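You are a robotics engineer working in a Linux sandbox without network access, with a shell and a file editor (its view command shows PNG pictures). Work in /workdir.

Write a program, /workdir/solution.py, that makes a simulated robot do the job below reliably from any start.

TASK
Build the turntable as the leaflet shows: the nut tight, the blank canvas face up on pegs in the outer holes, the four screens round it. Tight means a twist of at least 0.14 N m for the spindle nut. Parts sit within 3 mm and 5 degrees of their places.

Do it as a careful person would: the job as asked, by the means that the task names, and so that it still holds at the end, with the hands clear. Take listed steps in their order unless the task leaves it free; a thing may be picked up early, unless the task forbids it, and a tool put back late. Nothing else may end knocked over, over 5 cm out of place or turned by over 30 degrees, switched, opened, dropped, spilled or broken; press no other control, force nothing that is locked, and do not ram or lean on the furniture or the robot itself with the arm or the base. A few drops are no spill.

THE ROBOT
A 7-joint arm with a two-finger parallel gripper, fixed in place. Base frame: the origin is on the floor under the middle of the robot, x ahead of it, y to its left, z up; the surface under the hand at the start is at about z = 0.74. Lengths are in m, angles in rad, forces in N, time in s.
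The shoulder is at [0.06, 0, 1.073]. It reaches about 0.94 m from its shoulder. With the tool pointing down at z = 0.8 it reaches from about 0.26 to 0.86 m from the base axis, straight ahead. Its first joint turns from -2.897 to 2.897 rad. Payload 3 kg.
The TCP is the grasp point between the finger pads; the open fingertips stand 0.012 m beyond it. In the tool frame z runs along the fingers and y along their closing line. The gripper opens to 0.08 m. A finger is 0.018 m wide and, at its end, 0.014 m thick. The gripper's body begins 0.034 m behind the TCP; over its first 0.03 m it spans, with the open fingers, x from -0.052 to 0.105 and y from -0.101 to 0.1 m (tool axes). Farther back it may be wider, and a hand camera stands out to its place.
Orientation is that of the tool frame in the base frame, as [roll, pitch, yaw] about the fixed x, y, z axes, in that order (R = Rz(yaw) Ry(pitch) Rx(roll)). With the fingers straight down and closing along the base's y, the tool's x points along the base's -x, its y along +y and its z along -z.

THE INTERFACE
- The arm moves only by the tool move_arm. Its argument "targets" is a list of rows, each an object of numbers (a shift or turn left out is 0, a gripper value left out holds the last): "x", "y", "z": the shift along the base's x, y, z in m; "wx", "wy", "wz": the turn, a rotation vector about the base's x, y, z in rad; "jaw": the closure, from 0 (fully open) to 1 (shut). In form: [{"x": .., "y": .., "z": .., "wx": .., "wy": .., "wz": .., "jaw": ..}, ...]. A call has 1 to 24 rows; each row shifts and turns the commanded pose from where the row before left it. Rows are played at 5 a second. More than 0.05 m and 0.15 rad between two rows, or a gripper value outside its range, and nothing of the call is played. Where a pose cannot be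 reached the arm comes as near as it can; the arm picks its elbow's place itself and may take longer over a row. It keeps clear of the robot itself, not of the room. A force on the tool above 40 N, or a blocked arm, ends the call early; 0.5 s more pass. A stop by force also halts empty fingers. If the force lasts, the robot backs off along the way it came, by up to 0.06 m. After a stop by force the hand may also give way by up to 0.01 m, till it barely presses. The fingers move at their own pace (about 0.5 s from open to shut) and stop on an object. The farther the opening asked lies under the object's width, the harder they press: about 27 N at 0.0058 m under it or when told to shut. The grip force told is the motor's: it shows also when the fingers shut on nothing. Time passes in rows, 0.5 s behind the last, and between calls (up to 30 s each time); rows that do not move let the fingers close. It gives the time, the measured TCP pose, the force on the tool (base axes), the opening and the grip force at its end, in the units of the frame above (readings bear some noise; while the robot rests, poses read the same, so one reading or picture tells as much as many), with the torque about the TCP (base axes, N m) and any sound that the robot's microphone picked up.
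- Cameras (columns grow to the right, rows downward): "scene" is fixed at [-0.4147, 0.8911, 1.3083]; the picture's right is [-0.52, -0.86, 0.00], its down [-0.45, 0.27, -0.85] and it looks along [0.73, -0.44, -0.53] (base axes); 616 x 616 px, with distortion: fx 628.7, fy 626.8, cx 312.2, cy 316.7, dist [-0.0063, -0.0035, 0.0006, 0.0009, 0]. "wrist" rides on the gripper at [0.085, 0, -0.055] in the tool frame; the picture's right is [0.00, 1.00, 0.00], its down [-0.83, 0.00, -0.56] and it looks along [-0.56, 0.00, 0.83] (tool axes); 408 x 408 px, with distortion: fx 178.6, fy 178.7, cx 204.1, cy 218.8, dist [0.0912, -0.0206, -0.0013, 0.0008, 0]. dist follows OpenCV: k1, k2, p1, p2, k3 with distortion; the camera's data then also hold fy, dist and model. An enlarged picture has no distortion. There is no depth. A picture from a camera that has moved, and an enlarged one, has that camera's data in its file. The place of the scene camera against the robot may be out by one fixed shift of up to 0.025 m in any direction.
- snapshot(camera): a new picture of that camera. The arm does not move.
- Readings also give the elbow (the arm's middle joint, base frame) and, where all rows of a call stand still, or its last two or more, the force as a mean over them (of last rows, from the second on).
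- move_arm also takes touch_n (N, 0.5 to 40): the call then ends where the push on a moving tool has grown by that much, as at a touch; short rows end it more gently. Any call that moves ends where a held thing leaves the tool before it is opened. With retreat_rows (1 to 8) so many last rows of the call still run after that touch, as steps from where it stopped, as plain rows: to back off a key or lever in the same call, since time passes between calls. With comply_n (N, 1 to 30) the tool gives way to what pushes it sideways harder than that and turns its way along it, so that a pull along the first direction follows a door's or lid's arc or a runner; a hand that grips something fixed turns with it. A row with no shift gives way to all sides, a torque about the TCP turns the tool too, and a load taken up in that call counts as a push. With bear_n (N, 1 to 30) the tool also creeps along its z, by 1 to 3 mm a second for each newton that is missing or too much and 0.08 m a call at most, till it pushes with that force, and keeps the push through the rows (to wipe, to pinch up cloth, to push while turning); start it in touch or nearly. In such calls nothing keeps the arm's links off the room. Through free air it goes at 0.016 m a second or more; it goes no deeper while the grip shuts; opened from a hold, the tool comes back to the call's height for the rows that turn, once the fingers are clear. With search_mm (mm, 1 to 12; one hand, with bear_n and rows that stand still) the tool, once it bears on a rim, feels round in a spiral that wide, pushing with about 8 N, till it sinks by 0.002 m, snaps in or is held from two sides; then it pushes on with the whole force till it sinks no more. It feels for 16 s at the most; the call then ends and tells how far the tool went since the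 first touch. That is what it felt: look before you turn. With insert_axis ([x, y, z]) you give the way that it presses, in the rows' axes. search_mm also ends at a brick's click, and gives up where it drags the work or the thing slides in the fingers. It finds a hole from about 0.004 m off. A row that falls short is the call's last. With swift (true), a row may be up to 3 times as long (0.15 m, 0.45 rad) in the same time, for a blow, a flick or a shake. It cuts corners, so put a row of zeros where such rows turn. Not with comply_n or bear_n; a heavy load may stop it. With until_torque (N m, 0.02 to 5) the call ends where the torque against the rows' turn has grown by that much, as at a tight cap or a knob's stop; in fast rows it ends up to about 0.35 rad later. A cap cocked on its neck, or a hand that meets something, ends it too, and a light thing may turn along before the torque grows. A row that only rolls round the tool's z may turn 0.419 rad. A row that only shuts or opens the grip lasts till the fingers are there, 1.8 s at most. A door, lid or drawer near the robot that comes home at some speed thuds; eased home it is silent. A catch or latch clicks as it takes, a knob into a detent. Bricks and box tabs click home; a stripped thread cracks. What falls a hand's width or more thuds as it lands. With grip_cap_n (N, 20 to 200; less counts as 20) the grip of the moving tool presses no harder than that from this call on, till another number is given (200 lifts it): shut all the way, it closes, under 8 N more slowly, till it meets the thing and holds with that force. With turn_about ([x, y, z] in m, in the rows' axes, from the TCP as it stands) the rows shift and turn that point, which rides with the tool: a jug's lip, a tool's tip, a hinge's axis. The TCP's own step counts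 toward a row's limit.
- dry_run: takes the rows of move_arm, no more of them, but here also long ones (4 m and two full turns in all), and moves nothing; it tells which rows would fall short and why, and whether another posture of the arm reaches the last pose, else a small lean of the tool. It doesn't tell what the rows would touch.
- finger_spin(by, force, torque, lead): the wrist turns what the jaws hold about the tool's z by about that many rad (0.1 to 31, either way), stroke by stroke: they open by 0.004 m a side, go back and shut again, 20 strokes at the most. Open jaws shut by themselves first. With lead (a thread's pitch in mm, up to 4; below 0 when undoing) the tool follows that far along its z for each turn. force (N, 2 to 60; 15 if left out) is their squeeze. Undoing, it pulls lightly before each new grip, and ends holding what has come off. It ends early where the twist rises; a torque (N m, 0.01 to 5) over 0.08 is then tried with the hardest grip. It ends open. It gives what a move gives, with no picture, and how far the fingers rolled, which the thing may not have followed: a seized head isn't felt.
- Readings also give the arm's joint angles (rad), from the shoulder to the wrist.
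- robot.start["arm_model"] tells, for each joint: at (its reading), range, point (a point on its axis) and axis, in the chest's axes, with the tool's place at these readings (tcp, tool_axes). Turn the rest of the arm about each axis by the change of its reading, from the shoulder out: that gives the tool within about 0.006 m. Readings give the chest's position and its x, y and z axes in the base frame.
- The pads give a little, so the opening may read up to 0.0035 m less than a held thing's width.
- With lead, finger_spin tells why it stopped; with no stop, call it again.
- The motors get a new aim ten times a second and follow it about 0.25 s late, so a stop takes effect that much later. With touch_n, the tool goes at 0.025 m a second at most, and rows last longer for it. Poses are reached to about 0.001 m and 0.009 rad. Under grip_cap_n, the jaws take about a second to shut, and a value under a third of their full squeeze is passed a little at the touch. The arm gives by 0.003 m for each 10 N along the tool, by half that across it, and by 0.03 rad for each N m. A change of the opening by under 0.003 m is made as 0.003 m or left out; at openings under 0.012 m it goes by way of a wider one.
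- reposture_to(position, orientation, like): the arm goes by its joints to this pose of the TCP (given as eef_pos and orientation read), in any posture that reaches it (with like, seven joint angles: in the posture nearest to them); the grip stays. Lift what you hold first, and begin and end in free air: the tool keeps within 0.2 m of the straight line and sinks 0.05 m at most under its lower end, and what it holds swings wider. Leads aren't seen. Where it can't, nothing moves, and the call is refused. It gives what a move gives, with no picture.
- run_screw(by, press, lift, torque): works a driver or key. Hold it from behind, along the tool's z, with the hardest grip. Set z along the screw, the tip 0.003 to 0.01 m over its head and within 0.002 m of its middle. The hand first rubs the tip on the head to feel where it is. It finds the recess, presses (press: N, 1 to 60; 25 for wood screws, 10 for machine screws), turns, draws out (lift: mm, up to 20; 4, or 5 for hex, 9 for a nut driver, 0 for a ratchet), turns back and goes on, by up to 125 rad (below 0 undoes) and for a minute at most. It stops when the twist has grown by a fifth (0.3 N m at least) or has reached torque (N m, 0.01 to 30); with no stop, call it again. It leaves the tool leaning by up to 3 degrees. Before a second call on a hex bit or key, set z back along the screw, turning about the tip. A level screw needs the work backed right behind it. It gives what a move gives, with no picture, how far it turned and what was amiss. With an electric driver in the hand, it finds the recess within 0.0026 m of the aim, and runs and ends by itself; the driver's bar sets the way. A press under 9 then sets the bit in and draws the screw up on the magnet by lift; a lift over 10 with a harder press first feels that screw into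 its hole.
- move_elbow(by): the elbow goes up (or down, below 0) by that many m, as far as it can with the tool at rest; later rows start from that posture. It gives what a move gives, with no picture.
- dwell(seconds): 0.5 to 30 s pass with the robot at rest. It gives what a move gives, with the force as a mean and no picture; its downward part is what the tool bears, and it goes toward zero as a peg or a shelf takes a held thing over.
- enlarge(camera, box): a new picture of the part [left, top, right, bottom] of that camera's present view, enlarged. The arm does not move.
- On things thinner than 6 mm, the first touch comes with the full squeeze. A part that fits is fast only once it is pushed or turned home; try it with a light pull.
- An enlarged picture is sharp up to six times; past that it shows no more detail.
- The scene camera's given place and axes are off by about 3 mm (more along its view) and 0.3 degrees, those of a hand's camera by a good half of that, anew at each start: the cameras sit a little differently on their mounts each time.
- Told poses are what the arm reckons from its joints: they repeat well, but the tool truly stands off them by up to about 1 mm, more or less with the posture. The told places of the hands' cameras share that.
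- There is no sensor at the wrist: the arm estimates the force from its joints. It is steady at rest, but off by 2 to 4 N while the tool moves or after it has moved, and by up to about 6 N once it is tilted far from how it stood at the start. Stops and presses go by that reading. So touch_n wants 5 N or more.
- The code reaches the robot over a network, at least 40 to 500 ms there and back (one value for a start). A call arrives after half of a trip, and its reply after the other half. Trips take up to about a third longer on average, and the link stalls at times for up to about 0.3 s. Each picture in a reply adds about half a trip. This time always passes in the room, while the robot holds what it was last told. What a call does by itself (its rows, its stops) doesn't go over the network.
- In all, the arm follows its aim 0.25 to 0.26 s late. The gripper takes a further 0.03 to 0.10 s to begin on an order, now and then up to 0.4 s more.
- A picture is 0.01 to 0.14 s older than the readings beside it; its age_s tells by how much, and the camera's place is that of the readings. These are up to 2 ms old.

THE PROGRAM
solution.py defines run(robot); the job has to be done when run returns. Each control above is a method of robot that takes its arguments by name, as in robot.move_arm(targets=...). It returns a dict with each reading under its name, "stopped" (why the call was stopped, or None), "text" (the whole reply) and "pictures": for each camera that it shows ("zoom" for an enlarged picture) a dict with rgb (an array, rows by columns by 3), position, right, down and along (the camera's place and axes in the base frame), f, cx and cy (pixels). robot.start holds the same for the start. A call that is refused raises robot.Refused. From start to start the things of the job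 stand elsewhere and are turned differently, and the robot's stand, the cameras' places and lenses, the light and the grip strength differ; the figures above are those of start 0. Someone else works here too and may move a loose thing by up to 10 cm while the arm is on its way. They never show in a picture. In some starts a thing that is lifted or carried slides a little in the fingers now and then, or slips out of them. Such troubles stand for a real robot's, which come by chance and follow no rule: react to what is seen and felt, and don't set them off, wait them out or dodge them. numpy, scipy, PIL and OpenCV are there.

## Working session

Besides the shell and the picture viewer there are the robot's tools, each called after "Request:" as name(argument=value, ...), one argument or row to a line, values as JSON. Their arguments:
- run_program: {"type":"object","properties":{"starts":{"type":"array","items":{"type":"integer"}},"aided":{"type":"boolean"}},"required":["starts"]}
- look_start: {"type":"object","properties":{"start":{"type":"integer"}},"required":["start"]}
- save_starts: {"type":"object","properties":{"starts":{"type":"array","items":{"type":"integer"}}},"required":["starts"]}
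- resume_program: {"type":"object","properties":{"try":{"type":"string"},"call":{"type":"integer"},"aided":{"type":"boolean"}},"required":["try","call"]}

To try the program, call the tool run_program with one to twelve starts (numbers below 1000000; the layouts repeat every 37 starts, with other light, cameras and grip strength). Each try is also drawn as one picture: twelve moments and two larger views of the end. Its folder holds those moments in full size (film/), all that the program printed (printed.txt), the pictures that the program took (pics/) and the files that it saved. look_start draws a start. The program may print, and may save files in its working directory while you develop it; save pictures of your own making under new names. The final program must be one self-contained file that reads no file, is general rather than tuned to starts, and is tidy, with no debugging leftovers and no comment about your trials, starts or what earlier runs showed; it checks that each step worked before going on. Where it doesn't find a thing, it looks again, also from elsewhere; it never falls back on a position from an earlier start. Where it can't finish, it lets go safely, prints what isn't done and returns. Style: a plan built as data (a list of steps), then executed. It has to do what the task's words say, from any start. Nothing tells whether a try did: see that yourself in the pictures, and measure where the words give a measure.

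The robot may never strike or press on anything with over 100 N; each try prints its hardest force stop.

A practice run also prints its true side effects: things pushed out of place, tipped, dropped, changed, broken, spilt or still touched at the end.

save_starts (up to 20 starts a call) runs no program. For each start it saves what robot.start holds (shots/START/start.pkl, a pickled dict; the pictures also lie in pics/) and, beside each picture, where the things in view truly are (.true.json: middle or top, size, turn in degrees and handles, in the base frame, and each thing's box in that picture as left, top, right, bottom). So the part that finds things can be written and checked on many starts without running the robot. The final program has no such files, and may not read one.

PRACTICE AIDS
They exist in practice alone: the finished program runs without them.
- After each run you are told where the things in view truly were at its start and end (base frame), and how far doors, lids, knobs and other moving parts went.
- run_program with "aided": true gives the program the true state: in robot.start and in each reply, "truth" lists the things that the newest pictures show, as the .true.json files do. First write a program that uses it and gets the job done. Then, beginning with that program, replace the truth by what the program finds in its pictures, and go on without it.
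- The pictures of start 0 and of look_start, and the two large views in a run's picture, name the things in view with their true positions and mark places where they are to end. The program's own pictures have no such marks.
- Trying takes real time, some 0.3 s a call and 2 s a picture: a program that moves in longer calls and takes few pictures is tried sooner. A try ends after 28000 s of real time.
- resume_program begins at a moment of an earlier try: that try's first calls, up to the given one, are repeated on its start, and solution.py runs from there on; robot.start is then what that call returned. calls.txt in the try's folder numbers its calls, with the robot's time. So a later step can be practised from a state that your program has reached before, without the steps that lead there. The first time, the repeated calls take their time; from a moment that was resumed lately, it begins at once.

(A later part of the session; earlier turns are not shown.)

Request:
resume_program(
  try="055_start370",
  call=236,
)

```text
start 370: the program ran to its end; ended at 317 s after 8 calls; force stops 0; side effects: spin base is still touched; picture: runs/056_start370/film.png
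truly, at the start (base frame, m): turntable base middle [0.369, 0.457, 0.776], turned -46.0 degrees; slide ring middle [0.48, 0.196, 0.746], turned -50.0 degrees; hub middle [0.51, 0.266, 0.756], turned -142.0 degrees; yellow arm middle [0.525, 0.147, 0.747], turned 45.0 degrees; orange arm middle [0.581, 0.132, 0.747], turned 45.0 degrees; brass collar middle [0.653, 0.103, 0.744], turned -114.0 degrees; canvas peg middle [0.399, 0.215, 0.763], turned -146.0 degrees; canvas peg middle [0.39, 0.159, 0.763], turned 123.0 degrees; canvas peg middle [0.735, 0.268, 0.752], turned 136.0 degrees; canvas peg middle [0.614, -0.034, 0.763], turned -145.0 degrees; blank canvas middle [0.179, 0.596, 0.798], turned -45.0 degrees; splash screen middle [0.028, 0.747, 0.799], turned 45.0 degrees; splash screen middle [0.05, 0.725, 0.799], turned 45.0 degrees; splash screen middle [0.074, 0.701, 0.799], turned 45.0 degrees; splash screen middle [0.095, 0.68, 0.799], turned 45.0 degrees; spindle nut middle [0.609, 0.044, 0.748], turned 77.0 degrees
truly, at the end (base frame, m): turntable base middle [0.369, 0.457, 0.776], turned -46.0 degrees; slide ring middle [0.369, 0.457, 0.76], turned -62.0 degrees; hub middle [0.369, 0.457, 0.782], turned -135.0 degrees; yellow arm middle [0.369, 0.458, 0.787], turned 45.0 degrees; orange arm middle [0.369, 0.458, 0.787], turned 135.0 degrees; brass collar middle [0.369, 0.457, 0.798], turned -75.0 degrees; canvas peg middle [0.399, 0.215, 0.763], turned -146.0 degrees; canvas peg middle [0.39, 0.159, 0.763], turned 123.0 degrees; canvas peg middle [0.614, -0.034, 0.763], turned -145.0 degrees; blank canvas middle [0.179, 0.596, 0.798], turned -45.0 degrees; splash screen middle [0.028, 0.747, 0.799], turned 45.0 degrees; splash screen middle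 [0.05, 0.725, 0.799], turned 45.0 degrees; splash screen middle [0.074, 0.701, 0.799], turned 45.0 degrees; splash screen middle [0.095, 0.68, 0.799], turned 45.0 degrees; spindle nut middle [0.331, 0.561, 0.761], turned 159.0 degrees; leaflet middle [0.55, 0.722, 0.873], turned -54.0 degrees
start None [0.3676 0.4569 0.8257] [-1.1, 0.8, 0.0] [0.14, -0.08, 0.26] 0.0293 -2.515
roll None [0.3679 0.4571 0.8257] [-1.8, -1.2, 6.1] [0.17, -0.09, 0.05] 0.0293 -1.569
pull stopped in row 2: the force on the tool  [0.3679 0.4572 0.8256] [-0.4, 0.5, 0.2] [0.21, -0.08, 0.07] 0.0293 -1.573
down None [0.3675 0.4565 0.8256] [-0.8, 0.2, 2.7] [0.31, -0.08, 0.11] 0.0293 -1.573
roll None [0.3681 0.4566 0.8256] [-1.3, 0.1, 4.8] [0.27, -0.21, 0.15] 0.0293 -0.628
pull None [0.3682 0.4563 0.8281] [-2.2, -1.0, 1.1] [0.31, -0.25, 0.28] 0.0293 -0.627
down None [0.3673 0.4573 0.8255] [-1.8, -0.6, 2.2] [0.1, -0.19, 0.15] 0.0293 -0.625
spin ('the grip shut on nothing', 2.967) [0.3692 0.4561 0.8228] [0.4, 0.5, 0.4] [0.02, 0.08, 0.14] 0.0073 -0.717
```

```bash
cd /workdir && ls && wc -l src/*.py && cat src/h_building.py
```

```text
__pycache__
dev
pics
runs
shots
solution.py
src
start0
    91 src/a_head.py
   146 src/b_shapes.py
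   191 src/c_pictures.py
   375 src/d_finding.py
   200 src/e_arm.py
   219 src/f_planning.py
   402 src/g_handling.py
   257 src/h_building.py
   158 src/i_canvas.py
    67 src/j_screens.py
    42 src/z_run.py
  2148 total


# ---------------------------------------------------------------- the turntable

SPINDLE_TOP = 72 * MM
ASIDE = 0.06
VIEW_OFFSETS = np.array([0, -12, 7, -21]) * DEG


class Builder(Worker):
    """The steps of the leaflet."""

    def need(self, name, seats=()):
        """The part that is to go to one of the seats next."""
        self.errand = family(name), seats
        if name not in self.things:
            raise Trouble(f"the {name} is not found")
        return self.things[name]

    def arrived(self, thing, seats, within=4 * MM):
        """Whether the last look over the table found the part in one of its seats; if so, it is mounted."""
        for seat in seats:
            if not differ(thing.pose, seat, 0, within):
                thing.pose, thing.astray = flat(*at(seat), yaw_of(thing.pose)), False
                self.mounted.append(thing.name)
                return True
        return False

    def vacant(self, seat, names):
        taken = [at(self.things[name].pose) for name in names if name in self.mounted]
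        return all(np.linalg.norm(at(seat) - point) > 0.04 for point in taken)

    def measure_camera(self):
        """Measures how the camera sits on the hand."""
        error, share = camera_error(self.arm.finger_pictures())
        if share < 0.25:
            raise Trouble("the fingers are not seen clearly")
        self.arm.error = error

    def find_all(self):
        """Looks over the table, and again from elsewhere while something is missing."""
        for offset in VIEW_OFFSETS[:3]:
            self.look_over_table(offset)
            if self.things.keys() >= {"leaflet", "rack", "canvas", *PARTS}:
                return

    def measure_base(self):
        """Measures the base by its posts, and by them how far the told height of the hand is off."""
        base = self.things["base"]
        self.look_down()
        pictures = [self.arm.picture(point, 0.045) for point in carry(base.pose, box((-120, 120), (-120, 120), (30,)))]
        self.locate(base, pictures, leeway(base), 6 * MM, least=0.2)
        seen = replace(base)
        fit(seen, pictures, np.r_[MM, MM, 2 * MM, 0, 0, 0], self.around(base), reaches=(4, 3, 2, 2))
        self.arm.correct_height(base.pose[2, 3] - seen.pose[2, 3])

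    def aim_by(self, guide, seat):
        """Measures a mounted part anew, for a seat that goes along with it."""
        relative, turns = inv(guide.pose) @ seat, guide.name in self.turning()

        def aim(pictures):
            points = corners(guide) if turns else carry(guide.pose, [(0, 0, 0.04), (0, 0, SPINDLE_TOP)])
            middle = at(guide.pose @ relative)
            pictures.append(self.picture(np.clip(points, middle - 0.07, middle + 0.07), 8 * MM if turns else 14 * MM))
            if turns and len(pictures) == 1:
                self.follow_turn(pictures[0])
            self.locate(guide, pictures, np.r_[1.5 * MM, 1.5 * MM, 0.4 * MM, 0, 0, 0.03 * turns],
                        3 * MM * (len(pictures) == 1), least=0.22)
            return guide.pose @ relative
        return aim

    def seat(self, stance, entry, aim, aside=0.0, beyond=2.5 * MM, short=2 * MM):
        """Lowers the load till it is at most so short of its seat; if it is held up, feels round and looks anew."""
        for _ in range(3):
            seat = self.bring(stance, entry, aim, aside)
            left = self.lower(seat, beyond)
            if left > short:
                self.arm.play([{}] * 3, bear_n=10, search_mm=2.5, insert_axis=[0, 0, -1])
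                left = self.height_over(seat)
            if left < short:
                return seat
            self.arm.go(shift(z=entry + 0.02 - left) @ self.arm.tool, speed=0.04)
        raise Trouble(f"the {self.load.thing.name} does not go home")

    def sits(self, thing, seat, play=0.0, within=2.2 * MM):
        """Whether a picture shows the thing in the seat; play is how far it may lie to the side."""
        seen = Thing(thing.name, thing.shape, seat)
        picture = self.arm.picture(corners(seen) if play else extent(seen))
        others = [t for t in self.around(seen) if t is not thing]
        if play:
            snap(seen, [picture], others, play, play * 8, blur=2.5)
        spread = np.r_[MM + play, MM + play, 2 * MM, 0.02, 0.02, 0.04 * bool(kind_of(thing.name).period)]
        share = fit(seen, [picture], spread, others)
        top = shift(z=thing.shape.corners[:, 2].max())
        off = untwist(inv(seat @ top) @ seen.pose @ top)
        in_place = np.hypot(*off[:2]) < within and abs(off[2]) < 2.4 * MM and np.linalg.norm(off[3:]) < 4.5 * DEG
        return share > 0.38 and in_place

    def confirm(self, thing, **tolerance):
        """Checks that a thing sits where it was put, from up to three sides, and counts it as mounted."""
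        thing.astray = False
        self.mounted.append(thing.name)
        for aside in (0, 0.03, -0.06):
            self.arm.go(shift(z=abs(aside) / 2) @ self.arm.tool @ shift(y=aside))
            if aside and thing.name in self.turning():
                self.follow_turn(self.picture(corners(thing), 0.04))
            if self.sits(thing, thing.pose, **tolerance):
                return
        self.mounted.remove(thing.name)
        raise Trouble(f"the {thing.name} does not sit right")

    def thread_on(self, name, height, guide="spindle", quarters=(0,), drop=0.0):
        """Puts a part on the spindle, at a height over the table, turned by quarters from its guide.

        It is let go so far above its seat as drop tells, where the spindle stops the hand.
        """
        axle, guide = self.things["spindle"].pose, self.things[guide]
        seats = [flat(*at(axle) + height * UP, yaw_of(guide.pose) + k * np.pi / 2) for k in quarters]
        thing = self.need(name, seats)
        if not self.arrived(thing, seats):
            stance = self.fetch(thing, [shift(z=drop) @ seat for seat in seats])
            aim = self.aim_by(guide, stance.pose)
            seat = self.seat(stance, SPINDLE_TOP - height - drop, aim, ASIDE, 0 if drop else 2.5 * MM)
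            self.release(shift(z=-drop) @ seat)
            self.confirm(thing)

    def tighten_nut(self, torque):
        """Sets the nut on the thread, unless it is there already, and spins it down."""
        arm, spindle = self.arm, self.things["spindle"]
        start, home = (spindle.pose @ shift(z=SPINDLE_TOP - depth * MM) for depth in (1, 8))
        nut = self.need("nut", [start, home])
        upright = [grip for grip in grips_for(nut) if grip.pose[2, 2] < -0.9999]
        if np.linalg.norm(at(nut.pose) - at(start @ shift(z=-3 * MM))) < 8 * MM:
            self.approach(nut, upright[0], self.stance_at([nut.pose], nut, upright[0]))
        else:
            stance = self.fetch(nut, [start], upright)
            self.seat(stance, MM, self.aim_by(spindle, stance.pose), ASIDE, short=4 * MM)
            self.unload(start)
        nut.pose = spindle.pose @ shift(z=SPINDLE_TOP - 8 * MM)
        for _ in range(6):
            stopped = arm.note(arm.robot.finger_spin(by=20, force=15, torque=torque, lead=1.25))
            if stopped and "torque asked" in stopped:
                break
        else:
            raise Trouble("the nut does not get tight")
        arm.go(shift(z=0.045) @ arm.tool)
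        self.confirm(nut)

    def holes(self):
        """The outer holes of the cross that have no peg yet, as the arm and the peg's pose in its frame."""
        seats = [(self.things[name], shift(x, 0, 24 * MM)) for name in BARS for x in (-0.08, 0.08)]
        return [(bar, hole) for bar, hole in seats if self.vacant(bar.pose @ hole, PEGS)]

    def insert_peg(self):
        """Puts a peg in a free hole: one under the cross first, else one that is easy to take."""
        holes = self.holes()
        seats = [bar.pose @ hole for bar, hole in holes]
        loose = sorted(set(PEGS) - set(self.mounted))
        pegs = [self.need(name, seats) for name in [name for name in loose if name in self.things] or loose]
        if not any(self.arrived(peg, seats) for peg in pegs):
            pegs = list(filter(self.under_cross, pegs)) or sorted(pegs, key=lambda peg: not lies(peg))
            plans = ((peg, self.room(peg).transfer(peg, seats, self.arm.joints)) for peg in pegs)
            peg = next((peg for peg, plan in plans if plan and plan[1].cost < 4), pegs[0])
            stance = self.fetch(peg, seats)
            self.release(self.seat(stance, 13 * MM, self.aim_by(holes[stance.goal][0], stance.pose), beyond=1.5 * MM))
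            self.confirm(peg)

    def see_cross(self, span=42):
        """Looks down on the cross; returns the turn that would bring it square to the base."""
        base = self.things["base"].pose
        self.look_down()
        self.follow_turn(self.picture(carry(base, box((-100, 100), (-100, 100), (40, 90)))), span)
        pointer = self.things["yellow arm" if "yellow arm" in self.mounted else "hub"]
        return wrap(yaw_of(base) - yaw_of(pointer.pose), np.pi / 2)

    def turn_cross(self, angle):
        """Turns the cross in stages, with the end of an arm loosely between the fingers."""
        arm, stages = self.arm, int(np.ceil(abs(angle) / (50 * DEG)))
        for _ in range(stages):
            tools = [self.things[name].pose @ turn(z=end) @ pointing_down((-0.089, 0, 0.021), heading)
                     for name in BARS if name in self.mounted for end, heading in grid((0, np.pi), (0, np.pi))]
            arm.jaws(0.04)
            tool = shift(z=-0.07) @ self.visit(*[shift(z=0.07) @ tool for tool in tools])
            changes = [self.spin(share * angle / stages) for share in np.linspace(0, 1, 6)[1:]]
            arm.go(tool, MM, touch_n=7)
            arm.jaws(25.5 * MM)
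            arm.move(*[change @ tool for change in changes], speed=0.02, touch_n=10)
            self.shift_all(self.turning(), changes[-1])
            arm.jaws(0.04)
            arm.go(shift(z=0.07) @ arm.tool)

    def square_cross(self):
        for _ in range(3):
            angle = self.see_cross()
            if abs(angle) < 2.5 * DEG:
                return
            self.turn_cross(angle)
        raise Trouble("the cross does not get square to the base")

    def under_cross(self, thing):
        x, y, z = carry(inv(self.things["base"].pose), corners(thing)).T
        return "yellow arm" in self.mounted and np.hypot(x, y).mean() < 0.15 and z.max() < 40 * MM

    def uncover(self, thing):
        """Turns the cross away from a part that has fallen under it, and draws the part out till it can be taken."""
        def room_after(angle):
            return Room(self.arm.chain, [replace(t, pose=self.spin(angle) @ t.pose) if t.name in self.turning() else t
                                         for t in self.others(thing)])

        angles = np.arange(-180, 180, 15) * DEG
        for _ in range(8):
            if np.isfinite(self.room(thing).take_cost(thing, self.arm.joints)):
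                return
            costs = [room_after(angle).take_cost(thing, self.arm.joints) + abs(angle) for angle in angles]
            if np.isfinite(min(costs)):
                self.turn_cross(angles[np.argmin(costs)])
            else:
                outward = at(thing.pose) - at(self.things["base"].pose)
                slide = max(slides_for(thing), key=lambda slide: slide @ outward)
                ease = [len(room_after(angle).drags(thing, slide)) ** 0.25 - abs(angle) / 4 for angle in angles]
                self.turn_cross(angles[np.argmax(ease)])
                self.drag(thing, slide)
            self.see_cross()

    def back_off(self):
        """Takes the hand up from whatever it was at, as far as the joints let it."""
        arm, load = self.arm, self.load
        if load and not self.holds():
            self.unload(beneath(arm.tool @ inv(load.grip.pose), load.source))
        if not self.load:
            arm.jaws(max(arm.width, 0.011) + 4 * MM)
        arm.go(shift(z=0.06) @ arm.tool, within=0.05, speed=0.05)

    def recover(self, attempt):
        """Frees the hand and looks over the table again, each time from elsewhere; a screen stays in the hand."""
        self.back_off()
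        if self.load and self.load.thing.shape is not SCREEN:
            self.put_back()
        if not self.load:
            self.look_over_table(VIEW_OFFSETS[attempt % len(VIEW_OFFSETS)])
            self.measure_base()
            if "hub" in self.mounted:
                self.see_cross(180)
            for thing in filter(self.under_cross, self.loose()):
                self.uncover(thing)

    def let_go(self):
        """Leaves the hand empty and clear: the load goes back where it came from, or else down where it is."""
        arm = self.arm
        with contextlib.suppress(*self.failures):
            self.back_off()
            if self.load:
                self.put_back()
        if self.load:
            with contextlib.suppress(*self.failures):
                arm.move(beneath(arm.tool, shift(z=TABLE + 0.015)), speed=0.03, touch_n=6)
                self.release(self.load.source)
```

```bash
cd /workdir && cat src/z_run.py && cat dev/build.sh && cat /tmp/r.py | tail -60
```

```text
PLAN = [
    ("measure the camera", Builder.measure_camera, {}),
    ("find the parts", Builder.find_all, {}),
    ("measure the base", Builder.measure_base, {}),
    ("slide ring on the spindle", Builder.thread_on, dict(name="slide ring", height=14 * MM, drop=19 * MM)),
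    ("hub on the ring", Builder.thread_on, dict(name="hub", height=26 * MM)),
    ("yellow arm in the hub", Builder.thread_on,
     dict(name="yellow arm", height=40 * MM, guide="hub", quarters=(0, 1))),
    ("orange arm across it", Builder.thread_on,
     dict(name="orange arm", height=40 * MM, guide="yellow arm", quarters=(1,))),
    ("collar on the cross", Builder.thread_on, dict(name="collar", height=54 * MM)),
    ("nut tight", Builder.tighten_nut, dict(torque=0.2)),
    ("measure the base after the nut", Builder.measure_base, {}),
    *[(f"peg {k} in an outer hole", Builder.insert_peg, {}) for k in (1, 2, 3, 4)],
    ("cross square to the base", Builder.square_cross, {}),
    ("canvas on the pegs", CanvasLayer.lay_canvas, {}),
    ("canvas between the cones", CanvasLayer.centre_canvas, {}),
    ("cross still square", Builder.square_cross, {}),
    ("find the screens", ScreenSetter.find_screens, {}),
    *[(f"{name} in its slots", ScreenSetter.set_screen, dict(name=name)) for name in SCREENS],
    ("last look", ScreenSetter.inspect, {}),
]
ATTEMPTS = 5


def run(robot):
    builder = ScreenSetter(robot)
    for index, (title, step, arguments) in enumerate(PLAN):
        for attempt in range(ATTEMPTS):
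            try:
                if attempt:
                    builder.recover(attempt - 1)
                step(builder, **arguments)
                break
            except builder.failures as trouble:
                print(f"{title}: {trouble}")
        else:
            builder.let_go()
            print("Not done: " + "; ".join(title for title, _, _ in PLAN[index:]))
            return
cd /workdir; cat src/[a-y]_*.py ${1:-src/z_run.py} dev/hook.py > solution.py; python -m py_compile solution.py && python -m pyflakes solution.py 2>/dev/null; wc -l solution.py

def restore(robot, run, cls):
    import pickle
    D = pickle.load(open(f'/workdir/runs/{run}/log.pkl', 'rb')); b = cls(robot)
    b.arm.error = D['log'][-1]['error']; b.mounted = D['mounted']
    SH = lambda n: {'spindle': SPINDLE, 'stand': STAND, 'screen': SCREEN, 'rack': RACK}.get(n.rstrip(' 1234')) or kind_of(n).shape
    b.things = {n: Thing(n, SH(n), T) for n, T in D['things']}
    return b
def run(robot):
    b = restore(robot,'055_start370',ScreenSetter); arm=b.arm
    def show(t,s): print(t, str(s)[:40], at(arm.tool).round(4), arm.reply['force'], arm.reply['torque'], arm.width, arm.joints[6])
    show('start',None)
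    for k in range(2):
        T=arm.tool
        s=arm.play([{'wz':-0.15}]*7+[{}], bear_n=4); show('roll',s)
        T=arm.tool
        s=arm.move(shift(z=4*MM)@T, speed=0.005, touch_n=5); show('pull',s)
        s=arm.move(shift(z=-1*MM)@T, speed=0.01, touch_n=6); show('down',s)
    r=robot.finger_spin(by=20, force=15, torque=.2, lead=1.25); arm.note(r); show('spin',(r['stopped'],r.get('fingers rolled')))
```

```bash
cd /workdir && cat src/e_arm.py
```

```text
# ---------------------------------------------------------------- the arm

class Chain:
    """The arm's kinematics, for many postures at a time."""

    def __init__(self, start):
        model, chest = start["arm_model"], from_axes(*start["chest axes"], start["chest position"])
        self.zero, (self.low, self.high) = np.array(model["at"]), np.transpose(model["range"])
        self.points, self.axes = carry(chest, model["point"]), unit(model["axis"] @ chest[:3, :3].T)
        self.home = chest @ from_axes(*model["tool_axes"], model["tcp"])
        self.skew = np.array([np.cross(np.eye(3), axis) for axis in self.axes])
        self.shoulder = self.points[0]

    def forward(self, q):
        """The tool's poses, and a point and the axis of each joint."""
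        angle = (np.atleast_2d(q) - self.zero)[..., None, None]
        links = np.tile(np.eye(4), (len(angle), 7, 1, 1))
        links[..., :3, :3] += np.sin(angle) * self.skew + (1 - np.cos(angle)) * (self.skew @ self.skew)
        links[..., :3, 3] = self.points - (links[..., :3, :3] @ self.points[..., None])[..., 0]
        for k in range(1, 7):
            links[:, k] = links[:, k - 1] @ links[:, k]
        points = (links[..., :3, :3] @ self.points[..., None])[..., 0] + links[..., :3, 3]
        return links[:, -1] @ self.home, points, (links[..., :3, :3] @ self.axes[..., None])[..., 0]

    def strain(self, q):
        """Grows near the joints' limits, with the elbow swung out and with the arm or the wrist stretched."""
        off = (2 * q - self.low - self.high) / (self.high - self.low)
        stretch = 3 * np.maximum(0.95 - q[..., 3], 0) ** 2 + 8 * np.maximum(0.25 - q[..., 5], 0) ** 2
        return (off ** 8).sum(-1) * 2 + 0.25 * q[..., 2] ** 2 + stretch

    def solve(self, targets, seeds, rounds=40, relax=True):
        """Postures that reach the targets, found from the seeds; rows of NaN where there is none."""
        q = np.array(seeds, float, ndmin=2)
        targets = np.broadcast_to(targets, (len(q), 4, 4))
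        for k in range(rounds):
            tool, points, axes = self.forward(q)
            wrong = Rotation.from_matrix(targets[:, :3, :3] @ tool[:, :3, :3].transpose(0, 2, 1)).as_rotvec()
            error = np.c_[targets[:, :3, 3] - tool[:, :3, 3], 0.3 * wrong]
            ways = np.concatenate([np.cross(axes, tool[:, None, :3, 3] - points), 0.3 * axes], 2)
            back = ways @ np.linalg.inv(ways.transpose(0, 2, 1) @ ways + 2e-4 * np.eye(6))
            step = (back @ error[..., None])[..., 0]
            if relax and k < rounds - 8:
                ease = np.clip((self.strain(q)[:, None] - self.strain(q[:, None] + 0.01 * np.eye(7))) * 25, -0.2, 0.2)
                step += ease - (back @ (ease[:, None] @ ways).transpose(0, 2, 1))[..., 0]
            step *= np.minimum(1, 0.4 / (np.abs(step).max(1, keepdims=True) + 1e-9))
            q = np.clip(q + step, self.low + 0.07, self.high - 0.07)
        q[(np.linalg.norm(error, axis=1) > 0.5 * MM) | (q[:, 3] < 0.6)] = np.nan
        return q

    def postures(self, target, near):
        """The different postures that reach the target, the easiest first."""
        wrist = carry(target, (0, 0, -0.2)) - self.shoulder
        facing = np.arctan2(wrist[1], wrist[0])
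        seeds = [(facing, 0.3, 0, 1.9, roll, 1.3, spin) for roll in (-1.6, 0, 1.6) for spin in (-2.9, -0.8, 1.3)]
        q = self.solve(target, [near, *seeds])
        q = q[~np.isnan(q[:, 0]) & (np.abs(q[:, 2]) < 1.3)]
        q = q[np.argsort(self.strain(q) + 0.03 * np.abs(q - near).sum(1))]
        return [a for k, a in enumerate(q) if all(np.abs(a - b).max() > 0.6 for b in q[:k])]


def tool_pose(reply):
    T = shift(*reply["eef_pos"])
    T[:3, :3] = Rotation.from_euler("xyz", reply["orientation"]).as_matrix()
    return T


def row(a, b, share=1.0):
    """The row that leads a share of the way from pose a to pose b."""
    step = share * np.r_[at(b) - at(a), untwist(b @ inv(a))[3:]]
    return dict(zip(("x", "y", "z", "wx", "wy", "wz"), step.tolist()))


def closure(opening):
    return float(np.clip(1 - opening / 0.08, 0, 1))


class Arm:
    """Moves and pictures; every move starts from the measured pose, with rise added to its told height."""

    def __init__(self, robot):
        self.robot, self.chain, self.reply = robot, Chain(robot.start), robot.start
        self.tool, self.rise = tool_pose(robot.start), 0.0
        self.lens = robot.snapshot(camera="wrist")["pictures"]["wrist"]
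        self.mount, self.error = inv(self.tool) @ camera_pose(self.lens), np.eye(4)

    @property
    def joints(self):
        return np.array(self.reply["joint angles"])

    @property
    def width(self):
        return self.reply["width"]

    def note(self, reply):
        self.reply, self.tool = reply, shift(z=self.rise) @ tool_pose(reply)
        return reply["stopped"]

    def correct_height(self, change):
        self.rise += change
        self.tool = shift(z=change) @ self.tool

    def play(self, rows, **options):
        """Plays rows; tells why they were cut short, if they were."""
        for first in range(0, len(rows), 24):
            stopped = self.note(self.robot.move_arm(targets=rows[first:first + 24], **options))
            if stopped:
                return stopped
        return None

    def rows(self, poses, speed):
        """Rows that lead from the present pose through the poses, in straight lines."""
        rows = []
        for a, b in zip([self.tool, *poses], poses):
            length = max(np.linalg.norm(at(b) - at(a)), np.linalg.norm(untwist(b @ inv(a))[3:]) / 3)
            count = 1 + int(length * 5 / speed)
            rows += [row(a, b, 1 / count)] * count
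        return rows

    def move(self, *poses, speed=0.12, **options):
        return self.play([*self.rows(poses, speed), {}], **options)

    def follow(self, way, **options):
        """Moves through (pose, opening) pairs that lie close together, from the nearest on, with the jaws in step.

        It goes on after a stop that leaves no force on the tool.
        """
        for _ in range(3):
            way = way[np.argmin([np.linalg.norm(pose - self.tool) for pose, _ in way]):]
            poses = [self.tool, *[pose for pose, _ in way]]
            rows = [{**row(a, b), "jaw": closure(opening)} for a, (b, opening) in zip(poses, way)]
            stopped = self.play([*rows, {}], **options)
            if not stopped:
                return
            if np.linalg.norm(self.reply["force"]) > 10:
                break
        raise Trouble("a move ended early: " + stopped)

    def go(self, target, within=3 * MM, **options):
        """Moves through free air to the target, and takes out what the joints' friction leaves."""
        for _ in range(5):
            off = untwist(inv(self.tool) @ target)
            if np.linalg.norm(off[:3]) < within and np.linalg.norm(off[3:]) < 0.003 + 6 * within:
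                return
            slight = np.linalg.norm(off[:3]) < 1.5 * MM and np.linalg.norm(off[3:]) < 0.015
            stopped = self.move(self.tool @ twist(0.6 * off) if slight else target, **options)
            if stopped:
                raise Trouble("a move ended early: " + stopped)
        if np.linalg.norm(at(self.tool) - at(target)) > max(within, 4 * MM):
            raise Trouble("the hand does not get to its place")

    def swing(self, posture, stride=1.2):
        """Goes to the posture along a straight line in the joints' space; a stride that is refused is split."""
        for q in np.linspace(self.joints, posture, 2 + int(np.abs(posture - self.joints).max() / stride))[1:]:
            T = self.chain.forward(q)[0][0]
            try:
                stopped = self.note(self.robot.reposture_to(
                    position=at(T).tolist(), orientation=Rotation.from_matrix(T[:3, :3]).as_euler("xyz").tolist(),
                    like=q.tolist()))
            except self.robot.Refused:
                stopped = self.swing(q, stride / 4) if stride > 0.2 else self.move(T)
            if stopped:
                raise Trouble("a move ended early: " + stopped)

    def jaws(self, opening, **options):
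        self.play([{"jaw": closure(opening)}] * 2, **options)

    def crop(self, middle, size):
        """An enlarged picture of a square of the wrist camera's view."""
        full = len(self.lens["rgb"])
        size = int(np.clip(size, full / 6, full))
        left, top = np.clip(np.subtract(middle, size / 2), 0, full - size).astype(int).tolist()
        data = self.robot.enlarge(camera="wrist", box=[left, top, left + size, top + size])["pictures"]["zoom"]
        self.tool = shift(z=self.rise) @ camera_pose(data) @ inv(self.mount)
        return Picture(data, self.tool, self.mount, self.width, self.error)

    def picture(self, points, margin=8 * MM):
        """A picture, enlarged as far as it still shows the points."""
        local = carry(inv(self.tool @ self.error @ self.mount), (np.reshape(points, (-1, 1, 3))
                      + margin * np.r_[np.eye(3), -np.eye(3)]).reshape(-1, 3))
        rays = np.clip(local[:, :2] / np.maximum(local[:, 2:], 1e-3), -1.3, 1.3)
        squared = (rays ** 2).sum(1, keepdims=True)
        bend = 1 + self.lens["dist"][0] * squared + self.lens["dist"][1] * squared ** 2
        pixels = np.clip(self.lens["f"] * rays * bend + (self.lens["cx"], self.lens["cy"]), 0, len(self.lens["rgb"]))
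        return self.crop((pixels.min(0) + pixels.max(0)) / 2, np.ptp(pixels, axis=0).max())

    def finger_pictures(self):
        pictures = []
        for opening in (0.03, 0.08):
            self.jaws(opening)
            self.play([{}])
            tips = [(0, side * (opening / 2 + 6 * MM), 2 * MM) for side in (-1, 1)]
            pictures += [self.picture(carry(self.tool, tip), 0.02) for tip in tips]
        return pictures

    def tiles(self):
        """Enlarged pictures that together show all in front of the fingers."""
        third = len(self.lens["rgb"]) / 3
        return [self.crop(middle, third) for middle in grid((0.5, 1.5, 2.5), (0.5, 1.4)) * third]
```

```bash
cd /workdir && cat src/g_handling.py
```

```text
# ---------------------------------------------------------------- looking, taking and putting

FINE = 0.55 * MM
PEGS = [f"peg {k}" for k in (1, 2, 3, 4)]
SCREENS = [f"screen {k}" for k in (1, 2, 3, 4)]
BARS = ["yellow arm", "orange arm"]
PARTS = [*BARS, "hub", "slide ring", "nut", "collar", *PEGS]


@dataclass
class Load:
    """What the hand holds: the grip as last seen, and where the thing was taken from."""
    thing: Thing
    grip: Grip
    source: np.ndarray


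def corners(thing):
    return carry(thing.pose, thing.shape.corners)


def extent(thing):
    """What a close picture takes in: a screen's near end, and so much round the nut that its lobes blur."""
    if thing.shape is SCREEN:
        return carry(thing.pose, np.r_[box((-135, -30), (0,), (0,)), box((-115, -30), (0,), (105,))])
    return carry(thing.pose, thing.shape.corners * ((3.2, 3.2, 1) if thing.shape is NUT else 1))


def differ(a, b, period, within=8 * MM):
    """Whether two poses of a thing differ by more than a survey can tell."""
    turned = abs(wrap(yaw_of(a) - yaw_of(b), period)) if period else np.linalg.norm(a[:3, 2] - b[:3, 2])
    return np.linalg.norm(at(a) - at(b)) > within or turned > 8 * DEG


class Worker:
    """Knows where things are, and moves them."""

    def __init__(self, robot):
        self.arm, self.failures = Arm(robot), (Trouble, ValueError, robot.Refused)
        self.things, self.mounted = {}, []
        self.load = self.survey = None
        self.errand, self.left_at = ("", []), at(self.arm.tool)

    def holds(self):
        """Whether the fingers are still kept apart by the load."""
        width = self.load.grip.width
        return self.arm.width > max(width - 6 * MM, width / 3)

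    def check_hold(self):
        if not self.holds():
            raise Trouble(f"the {self.load.thing.name} has left the fingers")

    def unload(self, rest):
        """Notes that the hand is empty, and where the thing should now be."""
        self.load.thing.pose, self.load, self.left_at = rest, None, at(rest)

    def others(self, *apart):
        return [t for t in self.things.values() if t not in (*apart, self.load and self.load.thing)]

    def picture(self, points, margin=8 * MM):
        """A picture of the points that knows what the load hides."""
        picture = self.arm.picture(points, margin)
        if self.load:
            picture.held = [Thing("load", self.load.thing.shape, picture.tool @ inv(self.load.grip.pose))]
        return picture

    def around(self, thing, within=0.12):
        return [t for t in self.others(thing) if t.shape is not SCREEN and distance(t, at(thing.pose)) < within]

    def loose(self):
        return [t for t in self.others() if t.name in PARTS and t.name not in self.mounted]

    def room(self, *apart):
        return Room(self.arm.chain, self.others(*apart))

    def turning(self):
        return [name for name in self.mounted if name not in ("base", "spindle", "nut", *SCREENS)]

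    def spin(self, angle):
        axle = self.things["spindle"].pose
        return axle @ turn(z=angle) @ inv(axle)

    def group_of(self, thing):
        """The names of the things that go along with a thing."""
        racked = [name for name in SCREENS if name in self.things and name not in self.mounted]
        groups = self.turning(), self.mounted, ["canvas", "stand"]
        return next((group for group in groups if thing.name in group), [thing.name, *racked * (thing.shape is RACK)])

    def shift_all(self, names, change):
        for name in names:
            self.things[name].pose = change @ self.things[name].pose

    def travel(self, posture):
        """Goes straight up, across and straight down to a posture."""
        arm, load = self.arm, self.load
        points = carry(inv(load.grip.pose), load.thing.shape.skin[::5]) if load else np.zeros((1, 3))
        points = np.r_[points, points + (0, 0, 15 * MM)]
        raised, *across = self.room().way(np.array([arm.joints, posture]), arm.width, points)
        here, above, there = arm.chain.forward([arm.joints, raised, posture])[0]
        arm.go(shift(*at(above) - at(here)) @ arm.tool)
        for via in across:
            arm.swing(via)
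        arm.go(there, 10 * MM)

    def visit(self, *tools):
        """Goes to the easiest of the tool's poses, and returns it."""
        room = self.room()
        free = [T for T, gaps in zip(tools, room.hand_gaps(tools, 0, 0.08)) if gaps.min() > 20 * MM]
        _, posture = min((room.reach([T], self.arm.joints) for T in free), key=lambda r: r[0], default=(0, None))
        if posture is None:
            raise Trouble("the hand cannot get to where it would look from")
        self.travel(posture)
        self.arm.play([{}])
        return min(tools, key=lambda tool: np.linalg.norm(tool - self.arm.tool))

    def look_down(self, height=0.19):
        """Brings the hand over the middle of the turntable."""
        base = self.things["base"].pose
        self.visit(*[base @ pointing_down((0, 0, height), k * np.pi / 2) for k in range(4)])

    def look_over_table(self, offset=0.0):
        """Finds the base and all that is not yet mounted; offset turns the views to look from elsewhere."""
        pictures, azimuths = [], np.array([95, 52, 9, -34]) * DEG + offset
        for azimuth in azimuths[::1 if self.arm.joints[0] > 0.5 else -1]:
            above = moved_to(flat(0, 0, 0, azimuth), (*self.arm.chain.shoulder[:2], TABLE + 0.455))
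            self.visit(pointing_down(carry(above, (0.45, 0, 0)), azimuth))
            pictures += self.arm.tiles()
        self.survey = Survey(pictures)
        self.find_turntable()
        self.find_parts()
        self.survey.shades.clear()

    def find_turntable(self):
        base = self.survey.find("base", [])
        if base is None:
            raise Trouble("the base is not found")
        if not self.mounted:
            self.things.update(base=base, spindle=Thing("spindle", SPINDLE, base.pose))
            self.mounted = ["base", "spindle"]
        before = self.things["base"].pose
        if differ(base.pose, before, np.pi / 2):
            yaw = yaw_of(before) + wrap(yaw_of(base.pose) - yaw_of(before), np.pi / 2)
            self.shift_all(self.mounted, flat(*at(base.pose), yaw) @ inv(before))
        cross = carry(base.pose, box((-70, 70), (-70, 70), (54,)))
        self.follow_turn(max(self.survey.showing(base), key=lambda picture: picture.sees(cross).sum()), 180)

    def find_parts(self):
        """The part of the errand is looked for last, as it may have fallen on the others."""
        before, (wanted, seats) = list(self.things.values()), self.errand
        names = [name for name in ("leaflet", "holder", "rack") if name not in self.things]
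        names += [name for name in ("canvas", *PARTS) if name not in self.mounted]
        names.sort(key=lambda name: (family(name) == wanted, list(KINDS).index(family(name))))
        self.things = {name: t for name, t in self.things.items() if name not in names}
        for name in names:
            last = name == names[-1] and family(name) == wanted
            thing = self.survey.find(name, self.others(), seats * last, self.left_at)
            if thing:
                same = [t for t in before if t.shape is thing.shape and t.astray == thing.astray
                        and not differ(t.pose, thing.pose, kind_of(name).period, 6 * MM)]
                self.things[name] = replace([*same, thing][0], name=name)
        if "canvas" in self.things and "stand" not in self.things:
            self.things["stand"] = Thing("stand", STAND, self.stand_pose())

    def stand_pose(self):
        """The stand under the canvas has its long side across the way from the base."""
        canvas = self.things["canvas"].pose
        x, y, _ = carry(inv(canvas), at(self.things["base"].pose))
        return canvas @ turn(z=np.pi / 2 * (abs(x) > abs(y)))

    def locate(self, thing, pictures, spread, within=0.0, least=0.3):
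        """Measures a thing in close pictures, after a search within so far round it."""
        trials, others = [replace(thing)], self.around(thing)
        if within:
            trials.append(replace(thing))
            snap(trials[1], pictures, others, within, 3 * DEG * (spread[5] > 0.05), blur=3.5)
        shares = [fit_resting(trial, pictures, spread, others) for trial in trials]
        if max(shares) < least:
            raise Trouble(f"the {thing.name} is not where it was")
        self.shift_all(self.group_of(thing), trials[np.argmax(shares)].pose @ inv(thing.pose))

    def follow_turn(self, picture, span=42):
        """The cross spins freely: finds how far it has turned since it was last seen, up to span degrees."""
        axle, names, results = self.things["spindle"].pose, self.turning(), []
        if names:
            self.shift_all(names, shift(*(at(axle) - at(self.things[names[0]].pose))[:2]))
        steps = np.linspace(-2 * MM, 2 * MM, 7)
        moves = grid(steps, steps, 0, 0, 0, np.linspace(-3, 3, 13) * DEG)
        for angle in np.arange(-span, span + 1, 6) * DEG:
            parts = [replace(self.things[name], pose=self.spin(angle) @ self.things[name].pose) for name in names]
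            scores = sum(scan(t, [picture], moves, axle, parts, 3) for t in parts if t.shape not in (RING, COLLAR))
            if np.any(scores):
                likelihood = 0.87 - 0.02 * abs(angle) if angle else 1
                results.append((scores.max() * likelihood, angle + moves[scores.argmax(), 5]))
        self.shift_all(names, self.spin(max(results, default=(0, 0))[1]))

    def check_neighbours(self, thing):
        """Makes sure that the loose things round a thing still lie where they were seen."""
        near = [t for t in self.around(thing, 0.17) if t in self.loose()]
        picture = near and self.arm.picture(np.concatenate([corners(t) for t in near]))
        for other in near:
            if picture.sees(carry(other.pose, other.shape.skin), self.around(other)).mean() > 0.6:
                self.locate(other, [picture], leeway(other), 6 * MM, least=0.22)

    def sight(self, thing, tool):
        """Measures a thing from two heights over the tool's pose at it; returns the pictures."""
        relative, pictures = inv(thing.pose) @ tool, []
        for height, within in ((HOVER, 8 * MM), (0.045, 2 * MM)):
            self.arm.go(shift(z=height) @ thing.pose @ relative, 10 * MM)
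            pictures.append(self.arm.picture(extent(thing), 4 * MM + within))
            self.locate(thing, pictures[-1:], leeway(thing), within)
        self.locate(thing, pictures, leeway(thing))
        return pictures

    def approach(self, thing, grip, stance):
        """Looks at the thing closely, or at the rack for a screen, and brings the open fingers round it."""
        arm, thing.pose = self.arm, stance.pose
        arm.jaws(grip.opening)
        self.travel(stance.posture)
        self.check_neighbours(thing)
        pictures = self.sight(self.things["rack"] if thing.shape is SCREEN else thing, thing.pose @ grip.pose)
        if thing.shape is PEG and lies(thing):
            turn_cone_right(thing, pictures, self.around(thing))
            if thing.pose[:3, 2] @ stance.pose[:3, 2] < 0:
                raise Trouble("the peg lies the other way round")
        tool = thing.pose @ grip.pose
        if self.room(thing).hand_gaps([tool], grip.width, grip.opening).min() < 0.3 * MM:
            raise Trouble(f"there is no room for the fingers at the {thing.name}")
        arm.go(shift(z=np.ptp(corners(thing)[:, 2]).clip(0.015, 0.03)) @ tool, FINE)
        arm.go(tool, FINE, speed=0.03, touch_n=8)

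    def take(self, thing, grip, stance):
        """Grips a thing and lifts it."""
        self.approach(thing, grip, stance)
        arm, slide = self.arm, self.room(thing).way_out(thing)
        arm.jaws(0, grip_cap_n=40)
        if not max(grip.width - 5 * MM, grip.width / 3) < arm.width < grip.width + 2 * MM:
            raise Trouble(f"the fingers did not get the {thing.name}")
        along_pads = untwist(inv(thing.pose @ grip.pose) @ arm.tool) * (1, 0, 1, 0, 1, 0)
        self.load = Load(thing, replace(grip, pose=grip.pose @ twist(along_pads)), thing.pose)
        if slide.any():
            arm.go(shift(*slide + 0.7 * MM * UP) @ arm.tool, MM, speed=0.02, touch_n=10)
        lifted, rest = shift(z=0.03) @ arm.tool, shift(*slide) @ thing.pose
        arm.move(lifted, speed=0.05)
        if self.see_load() > 7 * MM and self.let_down(rest):
            raise Trouble(f"the {thing.name} slid in the fingers")
        arm.go(lifted, speed=0.05)

    def let_down(self, rest):
        """Lowers the load as it hangs, and lets go if it gets down to the level of its rest."""
        load = self.load
        hanging, shape = self.arm.tool @ inv(load.grip.pose), load.thing.shape
        height = carry(hanging, shape.corners)[:, 2].min() - carry(rest, shape.corners)[:, 2].min()
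        if self.lower(shift(z=-height) @ hanging, force=6) > 7 * MM:
            return False
        self.release(beneath(hanging, rest))
        return True

    def see_load(self):
        """Measures how the load sits in the fingers; returns how far it has slid."""
        arm, thing, grip = self.arm, self.load.thing, self.load.grip
        self.check_hold()
        shape = pinched_canvas(arm.width + 0.05 * MM) if thing.shape is CANVAS else thing.shape
        thing = Thing(thing.name, shape, arm.tool @ inv(grip.pose))
        picture = arm.picture(extent(thing))
        thing.pose = picture.tool @ inv(grip.pose)
        if find_in_hand(thing, picture) < 0.25:
            raise Trouble(f"the {thing.name} is not seen in the fingers")
        before, grip.pose = grip.pose, inv(thing.pose) @ picture.tool
        return np.linalg.norm(at(grip.pose) - at(before))

    def bring(self, stance, entry, aim=None, aside=0.0):
        """Carries the load to just above its entry into a seat; returns the seat's pose.

        aim measures the seat in the pictures so far and returns its pose. A load that would hide
        the seat waits so far aside for the first of them.
        """
        arm, load, seat, pictures = self.arm, self.load, stance.pose, []
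        self.travel(stance.posture)
        for height, offset in ((entry + 0.04, aside), (entry + 0.01, 0)):
            arm.go(shift(z=height) @ seat @ load.grip.pose @ shift(y=offset), MM)
            self.see_load()
            seat = aim(pictures) if aim else seat
        if self.room().hand_gaps([seat @ load.grip.pose], load.grip.width, load.grip.opening).min() < 0.1 * MM:
            raise Trouble(f"the {load.thing.name} has slid too far in the fingers")
        arm.go(shift(z=entry + 3 * MM) @ seat @ load.grip.pose, FINE, speed=0.025, touch_n=15)
        return seat

    def lower(self, seat, beyond=2.5 * MM, force=7):
        """Lowers the load till it touches; returns how far above the seat that is."""
        self.arm.move(shift(z=-beyond) @ seat @ self.load.grip.pose, speed=0.02, touch_n=force)
        return self.height_over(seat)

    def height_over(self, seat):
        self.check_hold()
        return (self.arm.tool @ inv(self.load.grip.pose))[2, 3] - seat[2, 3]

    def release(self, rest):
        """Opens the fingers, at first only just, and backs off upward; rest is where the thing should then be."""
        arm, load = self.arm, self.load
        if load.thing.shape is not SCREEN:
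            arm.jaws(load.grip.width + 2.5 * MM)
        arm.jaws(load.grip.opening)
        self.unload(rest)
        arm.go(shift(z=0.02) @ arm.tool, speed=0.05)
        arm.go(shift(z=0.035) @ arm.tool)

    def set_down(self, stance):
        """Puts the load on the table."""
        seat = self.bring(stance, 0.02)
        self.lower(seat, force=6)
        self.load.thing.astray = False
        self.release(seat)

    def put_back(self):
        """Lowers the load by feel where it came from."""
        arm, load = self.arm, self.load
        stance = self.room().stance([load.source], turns_of(load.thing), load.grip, arm.joints)
        seat = stance.pose if stance else shift(z=3 * MM) @ load.source
        self.visit(shift(z=HOVER) @ seat @ load.grip.pose)
        arm.go(shift(z=0.04) @ seat @ load.grip.pose, FINE)
        self.lower(seat, force=6)
        self.release(seat)

    def move_aside(self, thing, suits):
        """Lays a thing on a free spot from which it can go on, as told by suits."""
        room, pose = self.room(thing), turn(z=yaw_of(thing.pose))
        if thing.shape is PEG and lies(thing):
            pose = turn(z=np.arctan2(thing.pose[1, 2], thing.pose[0, 2])) @ LYING
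        level = TABLE - carry(pose, thing.shape.corners)[:, 2].min()
        yaws = np.arange(0, 2 * np.pi, np.pi / 4) if lies(thing) or thing.shape in (YELLOW, ORANGE) else [0]
        for spot in itertools.islice(self.survey.free_spots(self.others(thing), self.arm.chain.shoulder), 6):
            for yaw in sorted(yaws, key=lambda yaw: abs(wrap(yaw))):
                goal = moved_to(turn(z=yaw) @ pose, (*spot, level))
                laid = Thing(thing.name, thing.shape, goal)
                skin = carry(goal, thing.shape.skin)
                if room.tree.query(skin)[0].min() > 15 * MM and self.survey.on_table(skin) and suits(laid):
                    plan = room.transfer(thing, [goal], self.arm.joints)
                    if plan:
                        self.take(thing, *plan[:2])
                        self.set_down(plan[2])
                        return True
        return False

    def drag(self, thing, slide):
        """Draws a thing sideways under the shut fingertips."""
        arm, tools = self.arm, self.room(thing).drags(thing, slide)
        relative = inv(thing.pose) @ shift(z=-HOVER) @ self.visit(*[shift(z=HOVER) @ tool for tool in tools])
        self.sight(thing, thing.pose @ relative)
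        arm.jaws(0)
        arm.go(shift(z=0.01) @ thing.pose @ relative, MM, touch_n=8)
        arm.move(shift(z=-5 * MM) @ thing.pose @ relative, speed=0.01, touch_n=5)
        arm.move(shift(*slide * (1 + lies(thing))) @ arm.tool, speed=0.012, bear_n=7)
        thing.pose = shift(*slide) @ thing.pose
        arm.go(shift(z=0.05) @ arm.tool, speed=0.03)

    def drag_free(self, thing):
        """Draws a thing toward room and within reach, if it can be drawn at all."""
        room, skin = self.room(thing), carry(thing.pose, thing.shape.skin)
        beside = room.above(skin)

        def merit(slide):
            beyond = np.linalg.norm((skin.mean(0) + slide - self.arm.chain.shoulder)[:2]) - 0.7
            return min(beside.query(skin + slide)[0].min(), 0.03) - max(beyond, 0) / 2

        slides = [s for s in slides_for(thing) if self.survey.on_table(skin + s) and room.drags(thing, s)]
        if slides:
            self.drag(thing, max(slides, key=merit))
        return bool(slides)

    def stance_at(self, goals, thing, grip):
        stance = self.room(thing).stance(goals, turns_of(thing), grip, self.arm.joints)
        if not stance:
            raise Trouble(f"there is no way for the hand with the {thing.name}")
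        return stance

    def fetch(self, thing, goals, grips=None):
        """Takes a thing so that it can go to one of the goals; returns the stance there.

        Where no grip serves, it is laid elsewhere first, or a neighbour is, or it is drawn along the table.
        """
        def plan_for(candidate):
            return self.room(thing).transfer(candidate, goals, self.arm.joints, grips)

        def gap_to(other):
            return distance(other, at(thing.pose))

        if self.load:
            return self.stance_at(goals, thing, self.load.grip)
        for _ in range(4):
            plan = plan_for(thing)
            if plan:
                self.take(thing, *plan[:2])
                return plan[2]
            loose = sorted((t for t in self.around(thing) if t in self.loose()), key=gap_to)
            can_take = np.isfinite(self.room(thing).take_cost(thing, self.arm.joints))
            if not (can_take and self.move_aside(thing, plan_for)
                    or any(self.move_aside(other, lambda laid: gap_to(laid) > 0.08) for other in loose)
                    or self.drag_free(thing)):
                break
        raise Trouble(f"there is no way to take the {thing.name}")
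```

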